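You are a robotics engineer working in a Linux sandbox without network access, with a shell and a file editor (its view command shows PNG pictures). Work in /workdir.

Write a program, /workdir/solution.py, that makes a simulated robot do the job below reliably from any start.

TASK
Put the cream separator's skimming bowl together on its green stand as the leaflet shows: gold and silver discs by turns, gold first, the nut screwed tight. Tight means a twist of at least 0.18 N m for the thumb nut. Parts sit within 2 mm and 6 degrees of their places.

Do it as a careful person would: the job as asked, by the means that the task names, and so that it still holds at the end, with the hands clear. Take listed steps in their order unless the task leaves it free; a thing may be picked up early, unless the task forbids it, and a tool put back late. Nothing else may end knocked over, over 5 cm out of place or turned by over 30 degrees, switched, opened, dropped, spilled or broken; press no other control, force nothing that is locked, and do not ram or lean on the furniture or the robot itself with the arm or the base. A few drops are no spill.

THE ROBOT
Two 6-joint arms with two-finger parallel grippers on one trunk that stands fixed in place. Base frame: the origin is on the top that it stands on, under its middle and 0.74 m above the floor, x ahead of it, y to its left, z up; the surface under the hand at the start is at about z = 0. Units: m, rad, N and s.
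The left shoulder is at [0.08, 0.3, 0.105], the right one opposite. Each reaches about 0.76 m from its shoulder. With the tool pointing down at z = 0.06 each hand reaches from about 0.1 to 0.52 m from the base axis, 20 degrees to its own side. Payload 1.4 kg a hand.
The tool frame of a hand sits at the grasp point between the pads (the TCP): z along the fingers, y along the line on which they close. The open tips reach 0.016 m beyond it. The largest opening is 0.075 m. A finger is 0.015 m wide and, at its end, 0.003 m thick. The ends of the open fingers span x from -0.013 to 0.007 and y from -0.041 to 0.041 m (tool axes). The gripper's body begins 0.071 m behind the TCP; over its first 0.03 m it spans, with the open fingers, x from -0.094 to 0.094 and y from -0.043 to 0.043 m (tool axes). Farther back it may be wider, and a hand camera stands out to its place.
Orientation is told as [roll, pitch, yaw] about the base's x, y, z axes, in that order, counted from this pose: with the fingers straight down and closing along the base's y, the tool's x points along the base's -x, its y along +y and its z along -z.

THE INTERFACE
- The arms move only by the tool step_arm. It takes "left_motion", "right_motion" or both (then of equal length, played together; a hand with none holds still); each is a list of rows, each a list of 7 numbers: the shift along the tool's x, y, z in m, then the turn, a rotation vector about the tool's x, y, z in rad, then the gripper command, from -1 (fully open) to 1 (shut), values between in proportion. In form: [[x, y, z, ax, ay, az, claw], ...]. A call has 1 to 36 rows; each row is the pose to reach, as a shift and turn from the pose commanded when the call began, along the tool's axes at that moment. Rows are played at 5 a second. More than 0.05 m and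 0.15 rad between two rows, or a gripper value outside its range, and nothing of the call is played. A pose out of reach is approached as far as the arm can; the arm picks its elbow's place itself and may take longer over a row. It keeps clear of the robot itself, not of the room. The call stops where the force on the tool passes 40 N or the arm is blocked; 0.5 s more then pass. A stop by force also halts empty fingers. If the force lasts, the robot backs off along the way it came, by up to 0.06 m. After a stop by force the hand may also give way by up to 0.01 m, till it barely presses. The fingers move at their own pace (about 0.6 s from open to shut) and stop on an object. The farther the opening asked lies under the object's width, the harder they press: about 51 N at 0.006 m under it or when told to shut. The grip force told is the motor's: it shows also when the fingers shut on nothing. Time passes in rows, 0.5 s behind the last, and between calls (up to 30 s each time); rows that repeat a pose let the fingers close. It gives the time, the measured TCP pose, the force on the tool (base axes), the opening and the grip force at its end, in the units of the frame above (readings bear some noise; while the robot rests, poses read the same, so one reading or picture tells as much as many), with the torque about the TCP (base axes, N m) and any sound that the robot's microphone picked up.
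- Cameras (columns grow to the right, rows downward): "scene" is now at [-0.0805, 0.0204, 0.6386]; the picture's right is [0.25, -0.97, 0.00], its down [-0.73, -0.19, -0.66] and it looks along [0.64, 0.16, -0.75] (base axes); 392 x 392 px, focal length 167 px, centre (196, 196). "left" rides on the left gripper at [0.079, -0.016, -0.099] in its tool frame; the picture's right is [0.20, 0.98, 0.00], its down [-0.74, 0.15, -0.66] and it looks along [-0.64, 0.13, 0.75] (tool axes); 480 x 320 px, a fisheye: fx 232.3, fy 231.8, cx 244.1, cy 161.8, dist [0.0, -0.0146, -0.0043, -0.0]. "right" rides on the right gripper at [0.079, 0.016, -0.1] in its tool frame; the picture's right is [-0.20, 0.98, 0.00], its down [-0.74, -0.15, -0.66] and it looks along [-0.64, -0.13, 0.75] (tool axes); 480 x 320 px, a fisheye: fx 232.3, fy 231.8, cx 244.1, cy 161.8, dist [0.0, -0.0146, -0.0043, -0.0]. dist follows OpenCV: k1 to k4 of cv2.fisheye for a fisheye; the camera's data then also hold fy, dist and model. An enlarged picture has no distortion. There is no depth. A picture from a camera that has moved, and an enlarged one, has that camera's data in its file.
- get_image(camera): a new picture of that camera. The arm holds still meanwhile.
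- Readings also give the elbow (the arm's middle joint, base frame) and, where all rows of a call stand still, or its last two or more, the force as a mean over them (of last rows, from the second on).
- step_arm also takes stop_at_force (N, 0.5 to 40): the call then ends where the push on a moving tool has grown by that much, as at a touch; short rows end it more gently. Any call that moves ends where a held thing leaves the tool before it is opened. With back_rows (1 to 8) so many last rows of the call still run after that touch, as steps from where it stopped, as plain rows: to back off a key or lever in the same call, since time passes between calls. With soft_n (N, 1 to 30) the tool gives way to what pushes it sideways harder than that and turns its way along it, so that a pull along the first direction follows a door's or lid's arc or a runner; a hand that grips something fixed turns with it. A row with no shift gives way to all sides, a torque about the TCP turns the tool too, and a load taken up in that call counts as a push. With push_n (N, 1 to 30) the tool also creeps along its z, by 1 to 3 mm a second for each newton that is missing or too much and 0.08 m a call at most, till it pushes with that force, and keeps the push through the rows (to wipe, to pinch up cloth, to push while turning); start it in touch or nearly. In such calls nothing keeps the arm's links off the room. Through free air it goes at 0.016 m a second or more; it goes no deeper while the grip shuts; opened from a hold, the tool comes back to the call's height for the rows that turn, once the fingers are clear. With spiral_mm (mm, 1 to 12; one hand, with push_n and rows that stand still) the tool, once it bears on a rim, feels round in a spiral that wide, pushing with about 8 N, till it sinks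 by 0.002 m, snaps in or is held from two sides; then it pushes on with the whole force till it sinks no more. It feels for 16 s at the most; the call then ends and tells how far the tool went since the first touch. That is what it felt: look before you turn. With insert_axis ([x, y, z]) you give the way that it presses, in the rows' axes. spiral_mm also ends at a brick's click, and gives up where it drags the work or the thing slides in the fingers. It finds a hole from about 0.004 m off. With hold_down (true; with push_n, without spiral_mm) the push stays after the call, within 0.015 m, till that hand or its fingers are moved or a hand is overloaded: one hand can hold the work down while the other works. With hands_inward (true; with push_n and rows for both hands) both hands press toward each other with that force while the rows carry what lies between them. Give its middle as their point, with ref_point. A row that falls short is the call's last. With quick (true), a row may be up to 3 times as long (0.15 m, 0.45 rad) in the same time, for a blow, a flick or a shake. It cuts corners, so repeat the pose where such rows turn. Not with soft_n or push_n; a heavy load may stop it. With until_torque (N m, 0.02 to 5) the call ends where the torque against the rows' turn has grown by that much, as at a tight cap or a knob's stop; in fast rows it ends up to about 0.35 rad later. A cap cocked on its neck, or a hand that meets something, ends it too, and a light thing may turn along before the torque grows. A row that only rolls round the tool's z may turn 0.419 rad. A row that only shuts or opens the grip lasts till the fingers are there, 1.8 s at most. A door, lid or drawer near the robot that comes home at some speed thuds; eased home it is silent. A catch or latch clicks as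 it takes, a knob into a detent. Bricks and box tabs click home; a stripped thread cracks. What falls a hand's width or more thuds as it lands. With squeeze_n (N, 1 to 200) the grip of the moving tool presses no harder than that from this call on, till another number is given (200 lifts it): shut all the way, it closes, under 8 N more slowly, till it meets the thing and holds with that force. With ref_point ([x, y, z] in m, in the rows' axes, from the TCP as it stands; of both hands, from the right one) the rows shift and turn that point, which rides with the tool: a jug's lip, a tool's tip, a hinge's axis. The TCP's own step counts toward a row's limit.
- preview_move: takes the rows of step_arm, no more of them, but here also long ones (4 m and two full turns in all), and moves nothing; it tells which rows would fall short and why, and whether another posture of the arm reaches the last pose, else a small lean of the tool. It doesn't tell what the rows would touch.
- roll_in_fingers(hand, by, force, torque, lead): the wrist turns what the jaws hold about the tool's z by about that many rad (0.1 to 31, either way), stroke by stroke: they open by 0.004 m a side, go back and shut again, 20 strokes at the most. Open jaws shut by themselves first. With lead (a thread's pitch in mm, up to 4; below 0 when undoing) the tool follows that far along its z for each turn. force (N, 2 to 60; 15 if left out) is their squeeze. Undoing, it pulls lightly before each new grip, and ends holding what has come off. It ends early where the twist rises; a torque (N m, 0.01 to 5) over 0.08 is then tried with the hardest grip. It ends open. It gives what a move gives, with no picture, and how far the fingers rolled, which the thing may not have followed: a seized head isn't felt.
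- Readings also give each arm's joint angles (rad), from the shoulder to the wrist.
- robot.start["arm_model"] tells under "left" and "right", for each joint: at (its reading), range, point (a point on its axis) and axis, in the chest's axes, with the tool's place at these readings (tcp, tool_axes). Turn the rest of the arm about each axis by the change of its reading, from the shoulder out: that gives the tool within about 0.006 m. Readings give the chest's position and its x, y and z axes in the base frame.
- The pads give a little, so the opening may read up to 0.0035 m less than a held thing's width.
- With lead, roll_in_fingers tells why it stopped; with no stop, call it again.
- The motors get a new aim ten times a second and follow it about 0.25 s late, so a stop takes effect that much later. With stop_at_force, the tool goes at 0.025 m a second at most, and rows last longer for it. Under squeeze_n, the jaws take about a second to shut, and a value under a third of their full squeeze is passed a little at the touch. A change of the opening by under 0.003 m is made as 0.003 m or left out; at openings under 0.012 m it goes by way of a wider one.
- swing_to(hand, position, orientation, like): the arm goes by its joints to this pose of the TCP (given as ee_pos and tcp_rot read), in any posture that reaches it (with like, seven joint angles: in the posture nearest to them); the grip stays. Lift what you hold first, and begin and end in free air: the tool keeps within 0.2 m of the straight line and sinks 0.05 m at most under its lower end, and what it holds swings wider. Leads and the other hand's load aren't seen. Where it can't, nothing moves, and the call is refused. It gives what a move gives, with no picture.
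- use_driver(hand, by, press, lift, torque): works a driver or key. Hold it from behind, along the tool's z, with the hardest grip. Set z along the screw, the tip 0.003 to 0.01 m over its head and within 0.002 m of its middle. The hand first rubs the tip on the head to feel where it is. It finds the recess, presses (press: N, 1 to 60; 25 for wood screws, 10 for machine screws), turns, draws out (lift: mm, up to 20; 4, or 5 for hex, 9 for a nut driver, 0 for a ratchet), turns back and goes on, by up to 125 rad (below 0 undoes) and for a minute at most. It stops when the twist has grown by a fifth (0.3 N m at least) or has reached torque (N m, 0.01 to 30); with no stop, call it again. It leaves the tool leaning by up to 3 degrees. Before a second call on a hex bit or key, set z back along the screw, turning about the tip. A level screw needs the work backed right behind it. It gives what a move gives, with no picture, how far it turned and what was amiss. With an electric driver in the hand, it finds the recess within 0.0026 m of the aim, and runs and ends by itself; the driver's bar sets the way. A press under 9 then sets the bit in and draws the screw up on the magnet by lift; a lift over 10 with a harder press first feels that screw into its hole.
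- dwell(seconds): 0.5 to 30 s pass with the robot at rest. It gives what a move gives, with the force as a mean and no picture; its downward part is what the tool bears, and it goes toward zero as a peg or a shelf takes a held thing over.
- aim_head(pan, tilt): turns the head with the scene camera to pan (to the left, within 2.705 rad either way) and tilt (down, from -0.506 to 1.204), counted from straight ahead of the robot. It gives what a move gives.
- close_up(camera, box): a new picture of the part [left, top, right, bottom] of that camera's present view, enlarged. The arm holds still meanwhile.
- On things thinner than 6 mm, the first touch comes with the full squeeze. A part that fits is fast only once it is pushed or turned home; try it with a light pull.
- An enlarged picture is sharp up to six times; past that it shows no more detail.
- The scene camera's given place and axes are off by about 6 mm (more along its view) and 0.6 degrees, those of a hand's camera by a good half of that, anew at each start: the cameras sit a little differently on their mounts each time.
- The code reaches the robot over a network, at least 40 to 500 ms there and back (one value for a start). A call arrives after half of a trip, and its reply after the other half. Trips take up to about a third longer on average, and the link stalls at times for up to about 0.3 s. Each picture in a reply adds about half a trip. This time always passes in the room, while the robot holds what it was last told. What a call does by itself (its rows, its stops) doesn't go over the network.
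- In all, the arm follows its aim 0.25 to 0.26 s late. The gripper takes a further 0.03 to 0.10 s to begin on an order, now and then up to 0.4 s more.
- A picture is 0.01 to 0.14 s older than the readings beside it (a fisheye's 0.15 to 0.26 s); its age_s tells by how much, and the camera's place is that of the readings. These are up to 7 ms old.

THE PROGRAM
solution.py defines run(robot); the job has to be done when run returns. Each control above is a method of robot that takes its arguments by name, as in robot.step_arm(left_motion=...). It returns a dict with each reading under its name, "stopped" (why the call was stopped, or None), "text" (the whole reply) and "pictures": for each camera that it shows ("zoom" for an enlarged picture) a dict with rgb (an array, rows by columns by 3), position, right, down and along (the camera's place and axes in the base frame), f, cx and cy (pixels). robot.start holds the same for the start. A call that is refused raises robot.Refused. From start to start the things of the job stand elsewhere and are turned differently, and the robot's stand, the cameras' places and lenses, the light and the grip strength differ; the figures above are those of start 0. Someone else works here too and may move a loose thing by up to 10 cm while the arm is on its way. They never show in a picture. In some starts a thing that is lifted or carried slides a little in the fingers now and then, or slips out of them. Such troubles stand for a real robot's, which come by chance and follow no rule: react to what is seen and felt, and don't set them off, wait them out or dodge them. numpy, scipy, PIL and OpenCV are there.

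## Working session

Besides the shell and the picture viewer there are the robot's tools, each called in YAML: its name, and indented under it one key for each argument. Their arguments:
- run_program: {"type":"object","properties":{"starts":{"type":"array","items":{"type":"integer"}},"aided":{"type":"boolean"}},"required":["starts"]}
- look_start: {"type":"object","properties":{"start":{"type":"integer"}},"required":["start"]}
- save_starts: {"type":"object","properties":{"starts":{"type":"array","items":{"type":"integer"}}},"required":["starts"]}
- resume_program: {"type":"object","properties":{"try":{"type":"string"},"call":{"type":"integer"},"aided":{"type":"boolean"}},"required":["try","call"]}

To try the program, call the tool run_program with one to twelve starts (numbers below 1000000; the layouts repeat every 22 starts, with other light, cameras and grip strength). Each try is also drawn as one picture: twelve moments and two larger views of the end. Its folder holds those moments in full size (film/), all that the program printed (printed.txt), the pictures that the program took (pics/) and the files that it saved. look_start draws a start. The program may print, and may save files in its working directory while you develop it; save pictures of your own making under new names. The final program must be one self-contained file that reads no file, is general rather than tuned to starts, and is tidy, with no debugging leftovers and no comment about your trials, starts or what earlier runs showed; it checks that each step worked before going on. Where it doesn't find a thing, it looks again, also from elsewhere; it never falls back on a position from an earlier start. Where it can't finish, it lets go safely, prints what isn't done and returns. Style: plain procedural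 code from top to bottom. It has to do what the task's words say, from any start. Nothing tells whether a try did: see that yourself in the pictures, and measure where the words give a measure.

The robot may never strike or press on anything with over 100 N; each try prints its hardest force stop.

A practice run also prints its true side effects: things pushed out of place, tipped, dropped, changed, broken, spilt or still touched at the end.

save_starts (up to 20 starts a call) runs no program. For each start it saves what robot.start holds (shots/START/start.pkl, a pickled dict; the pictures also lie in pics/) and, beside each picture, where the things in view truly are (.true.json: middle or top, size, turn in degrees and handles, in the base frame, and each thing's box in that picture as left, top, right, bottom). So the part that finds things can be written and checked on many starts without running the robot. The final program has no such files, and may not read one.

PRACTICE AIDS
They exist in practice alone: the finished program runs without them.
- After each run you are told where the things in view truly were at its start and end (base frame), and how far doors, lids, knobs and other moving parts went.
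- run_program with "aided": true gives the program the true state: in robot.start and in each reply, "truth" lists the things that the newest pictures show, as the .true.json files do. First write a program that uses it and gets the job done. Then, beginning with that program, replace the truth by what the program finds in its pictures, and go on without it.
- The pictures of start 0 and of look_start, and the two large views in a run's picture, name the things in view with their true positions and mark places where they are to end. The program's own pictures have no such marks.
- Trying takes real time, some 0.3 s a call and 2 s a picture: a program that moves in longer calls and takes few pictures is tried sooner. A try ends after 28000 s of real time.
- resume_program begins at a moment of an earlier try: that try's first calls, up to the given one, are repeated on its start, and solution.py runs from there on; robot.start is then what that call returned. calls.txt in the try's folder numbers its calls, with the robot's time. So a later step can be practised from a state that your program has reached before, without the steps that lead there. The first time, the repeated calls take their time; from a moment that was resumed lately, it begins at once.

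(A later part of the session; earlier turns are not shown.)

```bash
cd /workdir && cat src/a_head.py src/b_geom.py src/c_vis.py
```

```text
"""Puts the cream separator's skimming bowl together on its stand.

Every part is a body of revolution. Its profile is laid on the edges in the pictures: in the head's to learn what
lies where, in a hand's to bring the fingers to a part and the part onto the spindle.
"""
import itertools

import cv2
import numpy as np
from scipy.optimize import least_squares
from scipy.spatial import ConvexHull
from scipy.spatial.transform import Rotation

UP = np.array([0.0, 0.0, 1.0])

# The leaflet's steps: the kind of part, a disc's metal, and the height of the part's seat over the table.
DISC_SEATS = 0.044 + 0.00345 * np.arange(9)
STEPS = [("ring", None, 0.036), ("distributor", None, 0.041),
         *[("disc", metal, seat) for metal, seat in zip(("gold", "silver") * 4, DISC_SEATS)],
         ("divider", None, DISC_SEATS[8]), ("hood", None, 0.041), ("nut", None, 0.108)]

# Profiles from the foot upward: radius and height in mm, and how clearly that circle shows as an edge.
PROFILES = {
    "disc": [(27, 0, 1), (27, 2, 1), (15, 14, .5), (13.5, 14, .5), (13.5, 15.6, .7), (11, 15.6, 1), (11, 12, .4),
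             (15, 12, .5), (27, 0, 0)],
    "divider": [(27, 0, 1), (27, 2, 1), (15, 14, .5), (13.5, 14, .5), (13.5, 30, 1), (11, 30, 1), (11, 12, .4),
                (15, 12, .5), (27, 0, 0)],
    "distributor": [(0, 0, 0), (24.5, 0, .5), (24.5, 1.5, 1), (13.2, 13.2, .7), (13.2, 14.8, .7), (10.5, 14.8, .7),
                    (10.5, 53.9, 1), (8.4, 57.9, 1), (6.4, 57.9, 1), (6.4, 5, 0), (0, 5, 0)],
    "hood": [(0, 0, 0), (31.5, 0, 1), (31.5, 38, 1), (17.5, 52, 1), (17.5, 66, 1), (16.5, 67, 1), (6.5, 67, 1),
             (6.5, 40, 0), (0, 40, 0)],
    "nut": [(0, 0, 0), (13.2, 0, .3), (14.7, 1.5, .5), (14.7, 12.4, .5), (13.2, 14, 1), (6.15, 14, 1), (6.15, 1, 0),
            (0, 1, 0)],
    "ring": [(28.1, 0, 1), (31.2, 0, 1), (32, .8, 1), (32, 4.2, 1), (31.2, 5, .5), (28.1, 5, .5), (27.3, 4.2, 1),
             (27.3, .8, 1), (28.1, 0, 0)],
    "peg": [(0, 0, 0), (13, 0, 1), (13, 22, 1), (9.8, 22, .5), (9.8, 26, .3), (6.5, 30, 1), (0, 30, 0)],
    "stand": [(0, 31, 0), (36, 31, 1), (36, 44, 1), (33.2, 44, 1), (32.4, 36, .5), (26.4, 36, .5), (24.5, 41, 1),
              (5.95, 41, 1), (5.95, 107, .3), (5.95, 118.2, 0), (4.9, 121, 1), (0, 121, 0)],
}
SPINDLE_TOP = 0.121
THREAD_TOP = 0.118
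THREAD_PITCH = 0.00175
BOARD_TOP = 0.008

# The arms: which side each stands on, the wrist in the tool's frame, and the joints' ranges.
SIDE = {"left": 1, "right": -1}
WRIST = np.array([-0.044, 0, -0.1663])
LOWEST = np.array([-2.5, -1.536, 0.4, -1.536, -1.536, -2.059])
HIGHEST = np.array([2.5, 2.059, 3.054, 1.536, 1.536, 2.059])
FINGERS_DOWN = np.diag([-1.0, 1.0, -1.0])
WIDEST = 0.075
TRAVEL_HEIGHT = 0.16

# The wrist's joints follow later than the others and are led by this part of a row. A fine move ends by turning the
# joints through their play, always the same way: by a short drop, and by these angles, which leave the tips in place.
WRIST_LEAD = np.array([0, 0, 0, 0.45, 0.45, 0.45])
PLAY = np.array([0.012, 0, 0, 0, 0.035, 0.035])

# How far the joints come to rest short of their aim: as a rule, and at the most under a load.
USUAL_LAG = np.array([0.001, 0, 0, -0.009, 0.007, 0.007])
MOST_LAG = np.array([0.025, 0.025, 0.03, 0.07, 0.03, 0.025])

# A finger in the tool's frame (mm): the outline of its tip as x, thickness, z, and its sections as z, x from, x to,
# thickness. The corner is the point of the tip that is lowest when the tool leans outward.
FINGERTIP = np.array([(-19.46, 0, 0), (-5.95, 0, 15.28), (-4.79, 0, 16), (5, 0, 16), (6.07, 1.87, 15.67),
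                      (5.9, 2.82, 14.99), (5.7, 7.37, -10)])
FINGER = np.array([(16, -5, 6, 2.8), (8, -13, 6, 4.2), (0, -19.5, 6, 5.6), (-10, -28, 6, 8), (-20, -37, 6, 12),
                   (-30, -46, 6, 16), (-44, -58, 6, 22), (-58, -70, 6, 27)])
CORNER = np.array([0.0055, 0.0, 0.016])


class Trouble(Exception):
    """A step has not gone as it should; the text tells how."""


def require(condition, otherwise):
    if not condition:
        raise Trouble(otherwise)


# ---------------------------------------------------------------- geometry

def unit(v):
    return v / np.linalg.norm(v, axis=-1, keepdims=True)


def turn(rotvec):
    return Rotation.from_rotvec(rotvec).as_matrix()


def turn_about(index, angle):
    """A turn about the x, y or z axis."""
    axes = np.eye(3)
    i, j = (index + 1) % 3, (index + 2) % 3
    axes[i, i] = axes[j, j] = np.cos(angle)
    axes[j, i], axes[i, j] = np.sin(angle), -np.sin(angle)
    return axes


def frame_about(axis, toward):
    """Axes whose z is axis and whose x points as nearly as possible along toward."""
    y = unit(np.cross(axis, toward))
    return np.column_stack([np.cross(y, axis), y, axis])


def make_pose(place, axes):
    pose = np.eye(4)
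    pose[:3, :3], pose[:3, 3] = axes, place
    return pose


def shifted(pose, shift):
    return make_pose(pose[:3, 3] + shift, pose[:3, :3])


def step_between(start, end):
    """The shift and the turn from one pose to another, along the first one's axes."""
    step = np.linalg.inv(start) @ end
    return np.r_[step[:3, 3], Rotation.from_matrix(step[:3, :3]).as_rotvec()]


def carried(pose, points):
    return points @ pose[:3, :3].T + pose[:3, 3]


def make_body(kind, foot, axis=UP):
    return {"kind": kind, "shape": PROFILES[kind], "foot": np.array(foot, float), "axis": axis}


def moved(pose, body):
    return dict(body, foot=carried(pose, body["foot"]), axis=pose[:3, :3] @ body["axis"])


def tilt_of(body):
    return np.arccos(np.clip(body["axis"][2], -1, 1))


def is_fallen(body):
    return tilt_of(body) > 0.7


def leaning(axis, tilt, count):
    """So many directions all round that lean from this axis by the tilt; only one where they all are the same."""
    angles = np.arange(count if np.sin(tilt) > 0.01 else 1) * 2 * np.pi / count
    return [frame_about(axis, [1, 0.01, 0]) @ turn_about(2, angle) @ turn_about(1, tilt) @ UP for angle in angles]


def surface_points(body, count=12):
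    """Points on the circles of the body's profile."""
    angles = np.arange(count) * 2 * np.pi / count
    points = [(r * np.cos(a), r * np.sin(a), z) for r, z, weight in body["shape"] if weight > 0 for a in angles]
    return np.array(points) * 1e-3 @ frame_about(body["axis"], [1, 0.01, 0]).T + body["foot"]


# ---------------------------------------------------------------- the arms

def joints_for(hand, pose):
    """The six joint angles that put the tool at this pose; not numbers where it is too far away."""
    wrist = carried(pose, WRIST) - [0.06, 0.3 * SIDE[hand], 0.105]
    base = np.arctan2(wrist[1], wrist[0])
    axes = turn_about(2, -base) @ pose[:3, :3]
    pitch = np.arctan2(axes[0, 2], axes[2, 2]) % (2 * np.pi)
    far, high = np.hypot(wrist[0], wrist[1]) - 0.074 * np.sin(pitch) - 0.02, wrist[2] - 0.074 * np.cos(pitch)
    cos = (far ** 2 + high ** 2 - 0.264 ** 2 - 0.2522 ** 2) / (2 * 0.264 * 0.2522)
    bend = np.arccos(cos) if abs(cos) <= 1 else np.nan
    shoulder = np.arctan2(far, high) - np.arctan2(0.2522 * np.sin(bend), 0.264 + 0.2522 * cos)
    return np.array([base, shoulder, bend + 0.24, pitch - shoulder - bend - 0.24, -np.arcsin(axes[1, 2]),
                     np.arctan2(axes[1, 0], axes[1, 1])])


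def pose_at(hand, joints):
    base, shoulder, elbow, wrist, side, roll = joints
    angles = np.array([shoulder, shoulder + elbow - 0.24, shoulder + elbow + wrist])
    far, high = 0.02 + np.sin(angles) @ [0.264, 0.2522, 0.074], np.cos(angles) @ [0.264, 0.2522, 0.074]
    axes = turn_about(2, base) @ turn_about(1, angles[2]) @ turn_about(0, side) @ turn_about(2, roll)
    return make_pose([0.06 + far * np.cos(base), 0.3 * SIDE[hand] + far * np.sin(base), 0.105 + high] - axes @ WRIST, axes)


def tool_axes(yaw, lean):
    """The fingers leaning away from the camera's side, and closing along a level line."""
    return turn_about(2, yaw) @ turn_about(1, -lean) @ FINGERS_DOWN


def outward_yaw(arm, place):
    return np.arctan2(place[1] - 0.3 * SIDE[arm["hand"]], place[0] - 0.06)


def motor_joints(arm, pose):
    return joints_for(arm["hand"], pose) - arm["offsets"]


def tool_pose(arm):
    """Where the tool is: the motors' reading, corrected by what the hand's camera has shown of their error."""
    return pose_at(arm["hand"], arm["joints"] + arm["offsets"])


def joint_room(arm, pose):
    """How far the joints stay from their ends, and the camera from the arms' bases; below zero out of reach."""
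    joints, camera = motor_joints(arm, pose), carried(pose, arm["mount"][:3, 3])
    apart = np.linalg.norm([camera[0] - 0.06, abs(camera[1]) - 0.3, max(0.0, camera[2] - 0.13)])
    return min(np.nan_to_num(np.minimum(joints - LOWEST, HIGHEST - joints), nan=-1.0).min(), 5 * (apart - 0.11))


def read_pose(reply, hand):
    return make_pose(reply[hand + "_ee_pos"], Rotation.from_euler("xyz", reply[hand + "_tcp_rot"]).as_matrix() @ FINGERS_DOWN)


def camera_pose(picture):
    return make_pose(picture["position"], np.column_stack([picture["right"], picture["down"], picture["along"]]))


def make_arm(robot, hand):
    pose, picture = read_pose(robot.start, hand), robot.start["pictures"][hand]
    mount = np.linalg.inv(pose) @ camera_pose(picture)
    return {"hand": hand, "joints": joints_for(hand, pose), "aim": pose, "offsets": np.zeros(6), "sightings": [],
            "given_mount": mount, "mount": mount, "lens": (picture["f"], np.array([picture["cx"], picture["cy"]])),
            "lag": USUAL_LAG, "settled": False, "stand": None, "held": None,
            "opening": WIDEST, "width": robot.start[hand + "_gripper_width"], "force": 0.0, "torque": 0.0}


def small_steps(hand, path, stride):
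    """The path through these joint angles, cut into steps that the tool can take in one row."""
    steps = [path[0]]
    for start, end in zip(path, path[1:]):
        for count in range(1, 100):
            leg = np.linspace(start, end, count + 1)
            sizes = np.array([step_between(pose_at(hand, a), pose_at(hand, b)) for a, b in zip(leg, leg[1:])])
            if np.linalg.norm(sizes[:, :3], axis=1).max() < stride and np.linalg.norm(sizes[:, 3:], axis=1).max() < 3 * stride:
                break
        steps += list(leg[1:])
    return np.array(steps)


def play_rows(robot, arm, path, **options):
    """Aims the motors at these joint angles, one after the other; tells whether a stop on torque ended that."""
    hand, arm["settled"] = arm["hand"], False
    for first in range(0, len(path), 36):
        poses = [pose_at(hand, joints) for joints in path[first:first + 36]]
        rows = [[*step_between(arm["aim"], pose), 1 - 2 * arm["opening"] / WIDEST] for pose in poses]
        try:
            reply = robot.step_arm(**{hand + "_motion": rows}, **options)
        except robot.Refused as refusal:
            raise Trouble(str(refusal)) from refusal
        arm["aim"], arm["joints"] = poses[-1], joints_for(hand, read_pose(reply, hand))
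        arm["width"], arm["force"] = reply[hand + "_gripper_width"], reply[hand + "_gripper_force"]
        arm["torque"] = reply[hand + "_wrist_torque"][2]
        if reply["stopped"] or "out of reach" in reply["text"]:
            arm["aim"] = read_pose(reply, hand)
            require("torque grew" in str(reply["stopped"]), reply["stopped"] or "a pose was out of reach")
            return True
    return False


def move_joints(robot, arm, goals, stride=0.04, **options):
    require(np.isfinite(goals).all(), "a pose was out of reach")
    path = small_steps(arm["hand"], [joints_for(arm["hand"], arm["aim"])] + [goal + arm["lag"] for goal in goals], stride)
    path = np.vstack([path, path[-1], path[-1]])
    path[1:-1] += WRIST_LEAD * (path[2:] - path[:-2]) / 2
    return play_rows(robot, arm, small_steps(arm["hand"], path[:-1], 0.147 if "quick" in options else 0.049)[1:], **options)


def move(robot, arm, poses, stride=0.04, **options):
    return move_joints(robot, arm, [motor_joints(arm, pose) for pose in poses], stride, **options)


def settle_at(robot, arm, goal, through=()):
    """Comes to rest at the goal, with every joint at the same end of its play as always."""
    above = motor_joints(arm, shifted(goal, 0.007 * UP)) - PLAY
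    move_joints(robot, arm, [motor_joints(arm, pose) for pose in through] + [above, above] + [motor_joints(arm, goal)] * 2)
    arm["settled"] = True


def set_fingers(robot, arm, opening, **options):
    arm["opening"] = opening
    play_rows(robot, arm, [joints_for(arm["hand"], arm["aim"])], **options)


def upright_line(start, end, step):
    """Poses that go straight up or down to the end from the start's height."""
    count = int(abs(end[2, 3] - start[2, 3]) / step) + 1
    return [shifted(end, UP * (start[2, 3] - end[2, 3]) * (1 - (k + 1) / count)) for k in range(count)]


def raised(arm, pose, height=TRAVEL_HEIGHT):
    """The pose lifted to this height, leaning outward as far as it takes to reach it."""
    across = unit(np.cross(pose[:3, 3] - [0.06, 0.3 * SIDE[arm["hand"]], 0], UP))
    poses = [make_pose([*pose[:2, 3], max(height, pose[2, 3])], turn(across * lean) @ pose[:3, :3]) for lean in np.arange(0, 1, 0.03)]
    return max(poses, key=lambda high: min(joint_room(arm, high), joint_room(arm, shifted(high, 0.008 * UP)), 0.04))


def travel(robot, arm, goal, height=TRAVEL_HEIGHT):
    """Goes to the goal over the top of everything on the table."""
    here, arm["lag"] = tool_pose(arm), USUAL_LAG
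    poses = [raised(arm, here, height)] if here[2, 3] < height - 0.01 else []
    poses += [raised(arm, goal, height)] if goal[2, 3] < height - 0.01 else []
    settle_at(robot, arm, goal, poses)


def rise(robot, arm, by):
    here = tool_pose(arm)
    move(robot, arm, [raised(arm, here, pose[2, 3]) for pose in upright_line(here, shifted(here, UP * by), 0.014)])


def park(robot, arm):
    """Takes the arm aside, out of the head's view and of the other arm's way."""
    rest = make_pose([0.24, 0.5 * SIDE[arm["hand"]], 0.2], tool_axes(0.85 * SIDE[arm["hand"]], 0.2))
    if np.linalg.norm(tool_pose(arm)[:3, 3] - rest[:3, 3]) > 0.04:
        travel(robot, arm, raised(arm, rest))


# ---------------------------------------------------------------- laying a profile on a picture

BORDER = 80


def hidden_by(body, points, eye):
    """Which points the body hides from the eye."""
    axes = frame_about(body["axis"], eye - body["foot"])
    p = (points - body["foot"]) @ axes * 1e3
    d = unit((eye - points) @ axes)
    shape = np.array(body["shape"])
    (r0, z0), (r1, z1) = shape[:-1, :2].T, shape[1:, :2].T
    nr, nz = z1 - z0, r0 - r1
    k = nr * r0 + nz * z0 - nz * p[:, 2:]
    m = nz * d[:, 2:]
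    a = nr ** 2 * (d[:, :1] ** 2 + d[:, 1:2] ** 2) - m * m
    b = nr ** 2 * (p[:, :1] * d[:, :1] + p[:, 1:2] * d[:, 1:2]) + k * m
    c = nr ** 2 * (p[:, :1] ** 2 + p[:, 1:2] ** 2) - k * k
    square = np.where(nr == 0, 0.0, b * b - a * c)
    hidden = np.zeros(len(points), bool)
    for sign in (-1, 1):
        t = (-b + sign * np.sqrt(np.abs(square))) / (a + 1e-12)
        r = np.hypot(p[:, :1] + t * d[:, :1], p[:, 1:2] + t * d[:, 1:2])
        along = ((r - r0) * (r1 - r0) + (p[:, 2:] + t * d[:, 2:] - z0) * nr) / (nr ** 2 + nz ** 2)
        hidden |= ((square >= 0) & (t > 0.4) & (along >= 0) & (along <= 1) & ((k - m * t) * nr >= 0)).any(axis=1)
    return hidden


def outline(body, eye, spacing=2.0):
    """The body's visible edges: points, their directions, weights and places in the profile."""
    axes = frame_about(body["axis"], eye - body["foot"])
    far, _, high = (eye - body["foot"]) @ axes * 1e3
    shape = np.array(body["shape"], float)
    rows = []
    for i, (r, z, weight) in enumerate(shape):
        if weight > 0:
            n = max(12, int(2 * np.pi * r / spacing))
            a = (np.arange(n) + 0.5) * 2 * np.pi / n
            rows.append(np.column_stack([r * np.cos(a), r * np.sin(a), 0 * a + z, -np.sin(a), np.cos(a), 0 * a, 0 * a + weight, 0 * a + i]))
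    for i, ((r0, z0, _), (r1, z1, _)) in enumerate(zip(shape, shape[1:])):
        if not z1 > z0:
            continue
        n = int(np.hypot(r1 - r0, z1 - z0) / spacing)
        cos = (r0 - (r0 - r1) * (high - z0) / (z1 - z0)) / max(far, 1e-6)
        if abs(cos) < 1 and n > 0:
            s = (np.arange(n) + 0.5) / n
            r = r0 + s * (r1 - r0) + 0.01
            for sin in (np.sqrt(1 - cos * cos), -np.sqrt(1 - cos * cos)):
                way = unit(np.array([(r1 - r0) * cos, (r1 - r0) * sin, z1 - z0]))
                rows.append(np.column_stack([r * cos, r * sin, z0 + s * (z1 - z0), np.tile(way, (n, 1)), 0 * s + 1, i + s]))
    rows = np.vstack(rows)
    points = rows[:, :3] @ axes.T * 1e-3 + body["foot"]
    seen = ~hidden_by(body, points, eye)
    return points[seen], rows[seen, 3:6] @ axes.T, rows[seen, 6], rows[seen, 7]


def make_view(pic, camera):
    """A close-up with its camera's place, made ready for edge searches."""
    tone = np.sqrt(pic["rgb"].astype(np.float32) / 255 + 0.01)
    return {"rgb": pic["rgb"], "tone": cv2.GaussianBlur(tone, (0, 0), 0.7), "f": pic["f"],
            "centre": np.array([pic["cx"], pic["cy"]]) - 0.5, "eye": camera[:3, 3], "axes": camera[:3, :3],
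            "free": np.ones(tone.shape[:2], bool)}


def project(view, points):
    v = (points - view["eye"]) @ view["axes"]
    return v[..., :2] / np.maximum(v[..., 2:], 1e-3) * view["f"] + view["centre"]


def edges_in_view(view, body, others=(), spacing=2.0):
    points, ways, weights, places = outline(body, view["eye"], spacing)
    pixels = project(view, points)
    keep = ((pixels > 3) & (pixels < np.array(view["free"].shape[::-1]) - 4)).all(axis=1)
    keep[keep] = view["free"][pixels[keep, 1].astype(int), pixels[keep, 0].astype(int)]
    for other in others:
        keep &= ~hidden_by(other, points, view["eye"])
    points, pixels = points[keep], pixels[keep]
    tangents = unit(project(view, points + 1e-4 * ways[keep]) - pixels)
    return points, pixels, tangents[:, ::-1] * [1, -1], weights[keep], places[keep]


def edge_peaks(view, pixels, normals, reach):
    """Offsets and strengths of the picture's edges along each normal."""
    steps = np.arange(-reach - 2, reach + 3, dtype=np.float32)
    line = pixels[:, None] + steps[:, None] * normals[:, None]
    side = normals[:, None, ::-1] * [1, -1]
    tone = sum(cv2.remap(view["tone"], (line + s * side).astype(np.float32), None, cv2.INTER_LINEAR, borderMode=cv2.BORDER_REPLICATE)
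               for s in (-2, 0, 2)) / 3
    slope = np.linalg.norm(tone[:, 2:] - tone[:, :-2], axis=2)
    before, here, after = slope[:, :-2], slope[:, 1:-1], slope[:, 2:]
    peak = (here > before) & (here >= after)
    offsets = steps[2:-2] + np.where(peak, 0.5 * (before - after) / np.minimum(before - 2 * here + after, -1e-9), 0)
    return offsets, peak * here ** 2 / (here ** 2 + 0.04 ** 2)


def pixel_slopes(view, points, normals):
    """How far each edge moves along its normal (pixels) for each metre that its point moves."""
    v = (points - view["eye"]) @ view["axes"]
    g = np.column_stack([normals, -(normals * v[:, :2]).sum(axis=1) / v[:, 2]]) * view["f"] / v[:, 2:]
    return g @ view["axes"].T


def fit_body(view, body, others=(), blur=6.0, shift=0.02, tilt=0.15, spacing=2.0):
    """The pose near the given one that lays the body's edges on the picture's, with a score from 0 to 1."""
    first, body = body, dict(body, score=0.0)
    prior = np.diag([shift ** -2] * 3 + [tilt ** -2] * 3)
    for sigma in (blur, blur / 2.5, 1.2):
        points, pixels, normals, weights, _ = edges_in_view(view, body, others, spacing)
        if len(points) < 20:
            return body
        offsets, strengths = edge_peaks(view, pixels, normals, int(2.5 * sigma) + 2)
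        g = pixel_slopes(view, points, normals)
        slopes = np.hstack([g, np.cross(points - body["foot"], g)])
        gone = np.r_[body["foot"] - first["foot"], np.cross(first["axis"], body["axis"])]
        step = np.zeros(6)
        for s in sigma * np.array([1, 1, 0.85, 0.7, 0.6, 0.6]):
            match = strengths * np.exp(-0.5 * ((offsets - (slopes @ step)[:, None]) / s) ** 2)
            share = match * (weights / (match.sum(axis=1) + 0.15))[:, None] / (8 * s * s)
            info = slopes.T @ (slopes * share.sum(axis=1)[:, None]) + prior
            step = np.linalg.solve(info, slopes.T @ (share * offsets).sum(axis=1) - prior @ gone)
        body["foot"] = body["foot"] + step[:3]
        body["axis"] = turn(step[3:]) @ body["axis"]
    match = strengths * np.exp(-0.5 * ((offsets - (slopes @ step)[:, None]) / 1.0) ** 2)
    body["score"] = float(weights @ match.max(axis=1) / weights.sum())
    return body


def direction_maps(view, shrink):
    """For eight directions, how much each pixel of the shrunk picture looks like an edge across it; with a border."""
    if shrink not in view:
        small = cv2.resize(view["tone"], None, fx=1 / shrink, fy=1 / shrink, interpolation=cv2.INTER_AREA)
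        gx, gy = cv2.Sobel(small, cv2.CV_32F, 1, 0) / 4, cv2.Sobel(small, cv2.CV_32F, 0, 1) / 4
        xx, xy, yy = (gx * gx).sum(axis=2), (gx * gy).sum(axis=2), (gy * gy).sum(axis=2)
        maps = []
        for a in np.arange(8) * np.pi / 8:
            across = np.cos(a) ** 2 * xx + np.sin(2 * a) * xy + np.sin(a) ** 2 * yy
            maps.append(cv2.GaussianBlur((across / (xx + yy + 1e-9)) ** 3 * across / (across + 0.06 ** 2), (0, 0), 0.7))
        view[shrink] = np.pad(np.array(maps, np.float32), ((0, 0), (BORDER, BORDER + 1), (BORDER, BORDER + 1)))
    return view[shrink]


def likely_shifts(view, body, others, reach, count):
    """The best few guesses of the body's pose, shifted across the view by up to reach."""
    depth = (body["foot"] - view["eye"]) @ view["axes"][:, 2]
    scale = view["f"] / depth
    shrink = max(1, int(round(scale * 0.0011)))
    n = min(BORDER, int(reach * scale / shrink) + 1)
    maps = direction_maps(view, shrink)[:, BORDER - n:, BORDER - n:]
    _, pixels, normals, weights, _ = edges_in_view(view, body, others, 3.0)
    bins = np.round(np.arctan2(normals[:, 1], normals[:, 0]) * 8 / np.pi).astype(int) % 8
    total = np.zeros((2 * n + 1, 2 * n + 1), np.float32)
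    for (u, v), k, weight in zip(((pixels + 0.5) / shrink).astype(int), bins, weights):
        total += weight * maps[k, v:v + 2 * n + 1, u:u + 2 * n + 1]
    rows, cols = np.nonzero(total == cv2.dilate(total, np.ones((5, 5), np.uint8)))
    best = np.argsort(-total[rows, cols])[:count]
    return [dict(body, foot=body["foot"] + view["axes"][:, :2] @ [cols[i] - n, rows[i] - n] * shrink / scale,
                 rough=total[rows[i], cols[i]] / max(weights.sum(), 1)) for i in best]
```

```bash
cd /workdir && cat src/d_look.py src/e_survey.py
```

```text
# ---------------------------------------------------------------- looking with a hand's camera

ANY_TILT = (0.0, 0.1, 0.2)


def finger_points(width):
    """For each finger and each of its sections, the section's corners in the tool's frame."""
    return np.array([[[(x, side * (width * 500 + out), z) for x in (x0, x1) for out in (0, thick)]
                      for z, x0, x1, thick in FINGER] for side in (-1, 1)]) * 1e-3


def close_up(robot, arm, points, margin):
    """An enlarged picture from the hand's camera that takes in these points."""
    camera, (f, centre) = tool_pose(arm) @ arm["mount"], arm["lens"]
    rays = unit((points - camera[:3, 3]) @ camera[:3, :3])
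    pixels = unit(rays[:, :2]) * np.arccos(rays[:, 2:]) * f + centre
    low = np.clip(pixels.min(axis=0) - margin, 0, [440, 280])
    high = np.clip(pixels.max(axis=0) + margin, low + 40, [480, 320])
    picture = robot.close_up(camera=arm["hand"], box=[int(n) for n in (*low, *high)])["pictures"]["zoom"]
    arm["joints"] = joints_for(arm["hand"], camera_pose(picture) @ np.linalg.inv(arm["given_mount"]))
    if arm["settled"]:
        lag = np.clip(joints_for(arm["hand"], arm["aim"]) - arm["joints"], -MOST_LAG, MOST_LAG)
        arm["lag"], arm["settled"] = 0.4 * arm["lag"] + 0.6 * lag, False
    return picture


def look(robot, arm, bodies, margin=12):
    """A view of these bodies, with the fingers masked out."""
    picture = close_up(robot, arm, np.vstack([surface_points(body) for body in bodies]), margin)
    tool = tool_pose(arm)
    view = make_view(picture, tool @ arm["mount"])
    free = np.ones(view["free"].shape, np.uint8)
    for sections in project(view, carried(tool, finger_points(arm["width"]))):
        for pair in zip(sections, sections[1:]):
            hull = cv2.convexHull(np.clip(np.vstack(pair), -5000, 5000).astype(np.int32))
            cv2.fillConvexPoly(free, hull, 0)
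    view["free"] = cv2.erode(free, np.ones((7, 7), np.uint8)) > 0
    return view


def find_fingertips(robot, arm):
    """How far from their given place the hand's camera sees the open fingertips; None if it does not see them."""
    points, ways = [], []
    for side in (-1, 1):
        tip = FINGERTIP * [1e-3, side * 1e-3, 1e-3] + [0, side * WIDEST / 2, 0]
        for a, b in zip(tip, tip[1:]):
            count = max(2, int(np.linalg.norm(b - a) / 0.0008))
            points += [a + (b - a) * (k + 0.5) / count for k in range(count)]
            ways += [unit(b - a)] * count
    points, ways = np.array(points), np.array(ways)
    view = make_view(close_up(robot, arm, carried(tool_pose(arm), points), 18), arm["given_mount"])
    sight = frame_about(unit(points.mean(axis=0) - view["eye"]), [1, 0, 0])
    fits = []
    for shift in np.array(list(itertools.product(range(-4, 5), range(-4, 5), range(-6, 7, 2)))) * 0.0022 @ sight.T:
        for sigma in (14, 10, 7, 4, 2.5, 1.2, 1.2):
            pixels = project(view, points + shift)
            normals = unit(project(view, points + shift + 1e-4 * ways) - pixels)[:, ::-1] * [1, -1]
            offsets, strengths = edge_peaks(view, pixels, normals, int(2.5 * sigma) + 2)
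            slopes = pixel_slopes(view, points + shift, normals)
            match = strengths * np.exp(-0.5 * (offsets / sigma) ** 2)
            share = match / (match.sum(axis=1, keepdims=True) + 0.15) / (8 * sigma ** 2)
            info = slopes.T @ (slopes * share.sum(axis=1, keepdims=True)) + np.eye(3) / 0.005 ** 2
            shift = shift + np.linalg.solve(info, slopes.T @ (share * offsets).sum(axis=1))
        fits.append((match.max(axis=1).mean(), shift))
    score, shift = max(fits, key=lambda fit: fit[0])
    trace("tips", arm, view, score=score * 100, shift=shift * 1e3)  #dev
    return shift if score > 0.72 else None


def calibrate_camera(robot, arm):
    """Corrects the camera's place on the hand, once it has seen the fingertips alike against two backgrounds."""
    shifts = [find_fingertips(robot, arm)]
    for x, y in ((0.25, 0.25), (0.3, 0.12), (0.36, 0.22), (0.24, 0.14)):
        place = np.array([x, y * SIDE[arm["hand"]], 0.17])
        travel(robot, arm, raised(arm, make_pose(place, tool_axes(outward_yaw(arm, place) / 2, 0.1))))
        shifts = [shift for shift in shifts + [find_fingertips(robot, arm)] if shift is not None]
        agreeing = [shift for shift in shifts if np.linalg.norm(shift - shifts[-1]) < 0.0015]
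        if len(agreeing) > 1:
            shifts = agreeing
            break
    if shifts:
        arm["mount"] = shifted(arm["given_mount"], -np.median(shifts, axis=0))


def best_fit(fits):
    return max(fits, key=lambda fit: fit.get("score", 0.0))


def refine_body(view, body, others=(), shift=0.02, tilt=0.15):
    """Fits again from a little higher and lower, as two edges close together are easily mistaken for each other."""
    return best_fit([fit_body(view, dict(body, foot=body["foot"] + body["axis"] * rise), others, 2.5, shift, tilt)
                     for rise in (-0.001, 0, 0.001)])


def find_body(view, body, others=(), reach=0.01, tilts=(0.0,), tilt=0.15):
    """The best fit of the body within reach of where it is thought to be."""
    fits = []
    for depth in np.arange(-int(reach / 0.013), int(reach / 0.013) + 1) * 0.012:
        for axis in [axis for lean in tilts for axis in leaning(body["axis"], lean, 4)]:
            guess = dict(body, foot=body["foot"] + unit(body["foot"] - view["eye"]) * depth, axis=axis)
            fits += [fit_body(view, start, others, blur, tilt=tilt)
                     for start in likely_shifts(view, guess, others, reach, 2) for blur in (4.0, 9.0)]
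    return refine_body(view, best_fit(fits or [body]), others, tilt=tilt)


def find_nearby(view, body, others):
    """Finds a body whose pose is well known; where it does not fit there, searches farther."""
    found = find_body(view, body, others, 0.006)
    return found if found["score"] > 0.62 else best_fit([found, find_body(view, body, others, 0.015, ANY_TILT)])


def learn_offsets(arm, body, known):
    """Corrects the joints' readings by a sighting of a thing that stands still, and gives the thing's new pose.

    known holds the thing's place as the head saw it, and its height if it stands upright on something."""
    hand, seen = arm["hand"], moved(np.linalg.inv(tool_pose(arm)), body)
    arm["sightings"].append((arm["joints"], seen, known))

    def misfit(offsets):
        errors, places = [offsets / 0.03], {}
        for joints, sighting, thing in arm["sightings"][-30:]:
            world = moved(pose_at(hand, joints + offsets), sighting)
            places.setdefault(thing[:2], []).append(world["foot"][:2])
            if thing[2] is not None:
                errors += [world["axis"][:2] / 0.012, [(world["foot"][2] - thing[2]) / 0.001]]
        for place, found in places.items():
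            errors += [(found - np.mean(found, axis=0)).ravel() / 0.001, (np.mean(found, axis=0) - place) / 0.008]
        return np.concatenate(errors)

    arm["offsets"] = least_squares(misfit, arm["offsets"], loss="soft_l1", f_scale=2.0, x_scale=0.03, max_nfev=6).x
    return moved(tool_pose(arm), seen)


# ---------------------------------------------------------------- surveying the table

TABLE_MIDDLE = np.array([0.33, 0.0, 0.0])
SURVEY_FOCUS = 750.0

# The map of the table: its corner, the size of a cell, and the place of every cell.
MAP_CORNER, MAP_CELL = np.array([0.05, -0.6]), 0.002
MAP_PLACES = np.stack(np.mgrid[0:300, 0:600], axis=-1) * MAP_CELL + MAP_CORNER

# The boards with their pegs and with the rails that the ring lies on, and the stand's plate.
BOARDS = [{"size": (0.27, 0.25, BOARD_TOP), "pegs": [(x, 0.086) for x in (-0.09, 0, 0.09)], "rails": [(-0.09, -0.016), (-0.09, 0.008)]},
          {"size": (0.27, 0.18, BOARD_TOP), "pegs": [(x, y) for x in (-0.09, 0, 0.09) for y in (-0.045, 0.045)], "rails": []}]
RAIL_SIZE = (0.085, 0.006, 0.017)
PLATE_SIZE = (0.15, 0.11, 0.01)
ON_PEG = 0.018

# The leaflet on its prop, as seen from the middle of its lower edge, and the height taken for other big things.
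LEAFLET = np.array([(x, y, z) for x, z in ((0, 0), (0.15, 0.26), (0.15, 0)) for y in (-0.21, 0.21)])
WALL_HEIGHT = 0.08

# The tilts, in degrees, at which a part can come to rest when it has fallen over.
FALLEN_TILTS = {"ring": (), "distributor": (105,), "disc": (180,), "divider": (116, 180), "hood": (90, 180), "nut": (90,)}

# How well a profile has to fit to be taken for a part; the small and the plain ones fit other things too.
LEAST_SCORE = {"ring": 0.63, "distributor": 0.55, "disc": 0.56, "divider": 0.68, "hood": 0.6, "nut": 0.7}


def head_view(robot, target):
    """Six close-ups from the head about the target, joined into one view."""
    first = robot.start["pictures"]["scene"]
    way = target - first["position"]
    robot.aim_head(pan=float(np.arctan2(way[1], way[0])), tilt=float(min(1.2, np.arctan2(-way[2], np.hypot(way[0], way[1])))))
    half, u, v = int(0.26 * first["f"]), int(first["cx"]), int(first["cy"])
    centre = np.round(np.array([3 * half, 2 * half]) * SURVEY_FOCUS / first["f"]) - 4
    rgb = np.zeros((int(2 * centre[1]), int(2 * centre[0]), 3), np.uint8)
    for left, top in itertools.product((u - 3 * half, u - half, u + half), (v - 2 * half, v)):
        box = [left - 1, top - 1, left + 2 * half + 1, top + 2 * half + 1]
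        tile = robot.close_up(camera="scene", box=box)["pictures"]["zoom"]
        scale = SURVEY_FOCUS / tile["f"]
        shift = centre - 0.5 - scale * (np.array([tile["cx"], tile["cy"]]) - 0.5)
        cv2.warpAffine(tile["rgb"], np.c_[np.eye(2) * scale, shift], rgb.shape[1::-1], rgb, cv2.INTER_LINEAR, cv2.BORDER_TRANSPARENT)
    return make_view({"rgb": rgb, "f": SURVEY_FOCUS, "cx": centre[0], "cy": centre[1]}, camera_pose(tile))


def table_map(view, image, height):
    """The image as it would look from straight above, were everything in it at this height."""
    pixels = project(view, np.dstack([MAP_PLACES, np.full(MAP_PLACES.shape[:2], height)]))
    return cv2.remap(image, pixels.astype(np.float32), None, cv2.INTER_LINEAR)


def colour_masks(view):
    """How much paler than the table's wood each pixel is, and whether it is dark grey, green, or patterned."""
    rgb = cv2.GaussianBlur(view["rgb"], (0, 0), 1.5).astype(np.float32) + 4
    middle = table_map(view, rgb, 0.0)[30:250, 100:500].reshape(-1, 3)
    middle = middle[middle[:, 0] > 0]
    wood = np.median(middle[middle[:, 2] / middle[:, 0] < np.percentile(middle[:, 2] / middle[:, 0], 40)], axis=0)
    red, green, blue = (rgb / wood).transpose(2, 0, 1)
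    is_green = (green > 1.25 * red) & (green ** 2 > 1.25 * red * blue)
    is_dark = (blue > 1.35 * red) & (green < 0.8) & ~is_green
    contrast = np.linalg.norm(cv2.morphologyEx(view["tone"], cv2.MORPH_GRADIENT, np.ones((3, 3))), axis=2)
    is_patterned = cv2.blur((contrast > max(0.08, 2 * np.median(contrast))).astype(np.float32), (21, 21)) > 0.6
    return [mask.astype(np.float32) for mask in (blue / red, is_dark, is_green, is_patterned)]


def find_block(mask, size, yaws):
    """The rectangle of this size whose edge best follows the mask's edge on the map."""
    cells, fits = np.round(np.array(size[1::-1]) / MAP_CELL / 2).astype(int) * 2, []
    for yaw in yaws:
        turning = cv2.getRotationMatrix2D((299.5, 149.5), np.degrees(-yaw), 1) + [[0, 0, 0], [0, 0, 150]]
        turned = cv2.warpAffine(mask, turning, (600, 600))
        inner, whole, outer = (cv2.boxFilter(turned, -1, tuple(int(n) for n in cells + more), normalize=False) for more in (-12, 0, 12))
        _, score, _, at = cv2.minMaxLoc((2 * whole - inner - outer) / (12 * cells.sum()))
        middle = (cv2.invertAffineTransform(turning) @ [at[0] - 0.5, at[1] - 0.5, 1])[::-1] * MAP_CELL + MAP_CORNER
        fits.append({"middle": middle, "yaw": yaw, "size": np.array(size), "score": score})
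    return best_fit(fits)


def beyond(block, places):
    """How far these places lie outside the block's outline; below zero inside it."""
    local = (places - block["middle"]) @ turn_about(2, block["yaw"])[:2, :2]
    return (np.abs(local) - block["size"][:2] / 2).max(axis=-1)


def block_pose(block, height):
    return make_pose([*block["middle"], height], turn_about(2, block["yaw"]))


def find_leaflet(pale, stand):
    """The leaflet's corners, by the long line behind the stand where the wood ends; an empty list if there is none."""
    step = np.clip(pale - np.roll(pale, 15, axis=0), 0, 1.2) * (MAP_PLACES[..., 0] > stand["foot"][0] + 0.04)
    strip = find_block(step, (0.03, 0.42, 0), np.radians(np.arange(-20, 21)))
    return [carried(block_pose(strip, 0), LEAFLET - [0.015, 0, 0])] * bool(strip["score"] > 0.25)


def find_furnishings(view, placed):
    """The boards with their pegs and rails, the stand, the leaflet, and how far each cell of the map is from the
    big things round about; None unless the boards and the stand are seen."""
    pale, dark, green, patterned = (table_map(view, mask, BOARD_TOP) for mask in colour_masks(view))
    scene = {"blocks": [], "pegs": []}
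    for board in BOARDS:
        block = find_block(dark, board["size"], np.radians(np.arange(-30, 31)))
        dark[beyond(block, MAP_PLACES) < 0.004] = 0
        pose = block_pose(block, BOARD_TOP)
        scene["pegs"] += [make_body("peg", carried(pose, np.array([*peg, 0]))) for peg in board["pegs"]]
        scene["blocks"] += [block] + [dict(block, middle=carried(pose, np.array([*rail, 0]))[:2], size=np.array(RAIL_SIZE))
                                      for rail in board["rails"]]
    plate = find_block(green, PLATE_SIZE, np.radians(np.arange(0, 180, 3)))
    stand = find_body(view, assembly(make_body("stand", [*plate["middle"], 0]), placed), (), 0.01, tilt=0.01)
    scene["blocks"].append(plate)
    scene["stand"] = make_body("stand", on_level(view, stand, 0.0)["foot"])
    known = np.min([beyond(block, MAP_PLACES) for block in scene["blocks"]], axis=0) < 0.006
    pale = np.where(known, 1, np.maximum(pale + green, 1))
    scene["walls"] = find_leaflet(pale, scene["stand"])
    square = np.ones((33, 33), np.uint8)
    white, whitish, rug = (cv2.morphologyEx(mask.astype(np.uint8), cv2.MORPH_OPEN, square)
                           for mask in (pale > 1.6, pale > 1.35, patterned > 0.5))
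    big = cv2.dilate(white, square) & whitish | rug
    for wall in scene["walls"]:
        cv2.fillConvexPoly(big, cv2.convexHull(np.round((wall[:, :2] - MAP_CORNER) / MAP_CELL)[:, ::-1].astype(np.int32)), 1)
    scene["room"] = np.minimum(cv2.distanceTransform(1 - big, cv2.DIST_L2, 5) * MAP_CELL, 1)
    return scene if min(block["score"] for block in scene["blocks"]) > 0.35 else None


def room_at(scene, places):
    cells = np.clip(np.round((places[..., :2] - MAP_CORNER) / MAP_CELL).astype(int), 0, np.array(MAP_PLACES.shape[:2]) - 1)
    return scene["room"][cells[..., 0], cells[..., 1]]


def on_level(view, body, height):
    """The body moved along the line of sight to this height."""
    ray = body["foot"] - view["eye"]
    return dict(body, foot=view["eye"] + ray * (height - view["eye"][2]) / ray[2])


def radius_of(body):
    return max(r for r, _, _ in PROFILES[body["kind"]]) * 1e-3


def height_of(kind):
    return max(z for _, z, _ in PROFILES[kind]) * 1e-3


def middle_of(body):
    return body["foot"] + body["axis"] * height_of(body["kind"]) / 2


def apart(one, other):
    return np.linalg.norm(one["foot"][:2] - other["foot"][:2])


def resting(scene, part):
    """The part at the height at which it rests on a peg, on the rails, on a board, on an edge or on the table."""
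    place, radius = part["foot"][:2], radius_of(part)
    if is_fallen(part):
        ground = max((beyond(block, middle_of(part)[:2]) < 0) * block["size"][2] for block in scene["blocks"])
        return dict(part, foot=part["foot"] + UP * (ground - surface_points(part)[:, 2].min()))
    if part["kind"] in ("disc", "divider") and any(apart(peg, part) < 0.015 for peg in scene["pegs"]):
        return dict(part, foot=np.array([*place, ON_PEG]), axis=UP)
    angles = np.arange(72) * np.pi / 36
    rim = place + (radius - 0.002) * np.c_[np.cos(angles), np.sin(angles)]
    ground = np.max([(beyond(block, rim) < 0) * block["size"][2] for block in scene["blocks"]], axis=0)
    if tilt_of(part) > 0.08 and ground.max() > ground.min():
        return dict(part, foot=np.array([*place, ground.min() + radius * np.sin(tilt_of(part))]))
    return dict(part, foot=np.array([*place, ground.max()]), axis=UP)


def in_picture(view, body):
    """The share of the body that lies within the picture."""
    pixels = project(view, surface_points(body))
    return np.mean(((pixels > 0) & (pixels < view["free"].shape[::-1])).all(axis=1))


def candidates(view, scene, kind, tilt, count):
    """The places on the table that look most like a part of this kind at this tilt, each with its best fit."""
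    guesses, kept = [], []
    for axis in leaning(UP, np.radians(tilt), 16):
        level = 0.01 - surface_points(make_body(kind, [0, 0, 0], axis))[:, 2].min()
        for x, y in itertools.product(np.arange(0.14, 0.6, 0.08), np.arange(-0.44, 0.45, 0.08)):
            body = make_body(kind, [x, y, level], axis)
            if in_picture(view, body) > 0.3:
                guesses += [on_level(view, guess, level) for guess in likely_shifts(view, body, (), 0.042, 3)]
    for guess in sorted(guesses, key=lambda guess: -guess["rough"]):
        new = all(apart(guess, other) > 0.02 or guess["axis"] @ other["axis"] < 0.8 for other in kept)
        if len(kept) < count and new and room_at(scene, guess["foot"]) > 0 and in_picture(view, guess) > 0.7:
            kept.append(guess)
    return [dict(find_body(view, guess, (), 0.008, (0, 0.2)), level=guess["foot"][2]) for guess in kept]


def metal_of(view, disc):
    """Whether a disc's cone, outside or inside, is gold or silver; None for the other parts."""
    if disc["kind"] != "disc":
        return None
    points = surface_points(dict(disc, shape=[(r, wall - r, 1) for r in (18.3, 21.3, 24.3) for wall in (26.4, 29.6)]), 36)
    pixels = project(view, points[~hidden_by(disc, points, view["eye"])])[None].astype(np.float32)
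    red, _, blue = cv2.remap(view["rgb"], pixels, None, cv2.INTER_LINEAR, borderMode=cv2.BORDER_REPLICATE)[0].T + 1.0
    return "gold" if np.median(blue / red) < 0.55 else "silver"


def failures_with(scene, part):
    """The hand and the yaw of each try that has failed on such a part lying there."""
    return [(hand, yaw) for thing, hand, yaw in scene["failures"]
            if thing["kind"] == part["kind"] and apart(thing, part) < 0.015 and thing["axis"] @ part["axis"] > 0.8]


def parts_in_view(view, scene):
    """The parts that show, the clearest first, none in the place of another or behind it. Those of the kind whose
    turn it is are also sought in the poses that they may have fallen into."""
    wanted, fits, parts = [step[:2] for step in STEPS[len(scene["placed"]):]], [], []
    kinds = [kind for kind, _ in wanted]
    for kind, tilt in [(kind, 0) for kind in sorted(set(kinds))] + [(kinds[0], tilt) for tilt in FALLEN_TILTS[kinds[0]]]:
        for fit in candidates(view, scene, kind, tilt, len(kinds) // 2 + kinds.count(kind) + 4):
            part = resting(scene, on_level(view, fit, fit["level"]))
            part = resting(scene, on_level(view, fit, part["foot"][2]))
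            doubt = 0.04 * (is_fallen(part) + len(failures_with(scene, part)))
            fits.append(dict(part, metal=metal_of(view, fit), score=fit["score"] - doubt))
    for part in sorted(fits, key=lambda fit: -fit["score"]):
        others, middle = parts + [assembly(scene["stand"], scene["placed"])], middle_of(part)
        alone = all(np.linalg.norm((middle - middle_of(other))[:2]) > 0.65 * (radius_of(part) + radius_of(other))
                    for other in others + (scene["pegs"] if part["foot"][2] != ON_PEG else []))
        shows = not any(hidden_by(other, middle[None], view["eye"])[0] for other in others)
        if part["score"] > LEAST_SCORE[part["kind"]] and (part["kind"], part["metal"]) in wanted and alone and shows:
            wanted.remove((part["kind"], part["metal"]))
            parts.append(part)
    trace("parts", None, view, parts + [scene["stand"]])  #dev
    return parts


def survey(robot, arms, scene):
    """Learns from the head's camera what lies where."""
    for arm in arms:
        park(robot, arm)
    for aside in (0.0, 0.05, -0.05):
        view = head_view(robot, TABLE_MIDDLE + [aside, aside, 0])
        furnishings = find_furnishings(view, scene["placed"])
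        if furnishings:
            break
    scene.update(furnishings or {})
    require("stand" in scene, "the boards and the stand are not to be seen")
    scene["parts"] = parts_in_view(view, scene)
    for arm in arms:
        if arm["stand"] is None or apart(arm["stand"], scene["stand"]) > 0.025:
            arm["stand"] = dict(scene["stand"], sighted=False)


def search_from_above(robot, arms, scene, kind, metal):
    """Looks over the table with the hands' cameras until such a part is found."""
    for arm in arms:
        for x, y in ((0.22, 0.12), (0.34, 0.1), (0.4, 0.3), (0.26, 0.33)):
            if not alike(scene["parts"], kind, metal):
                place = np.array([x, y * SIDE[arm["hand"]], 0.2])
                travel(robot, arm, raised(arm, make_pose(place, tool_axes(outward_yaw(arm, place) / 2, 0.0))))
                view = look(robot, arm, [make_body("hood", tool_pose(arm)[:3, 3] * [1, 1, 0] + [0.06, 0, 0])], 80)
                scene["parts"] += alike(parts_in_view(view, scene), kind, metal)
        park(robot, arm)


def alike(parts, kind, metal):
    return [part for part in parts if (part["kind"], part["metal"]) == (kind, metal)]
```

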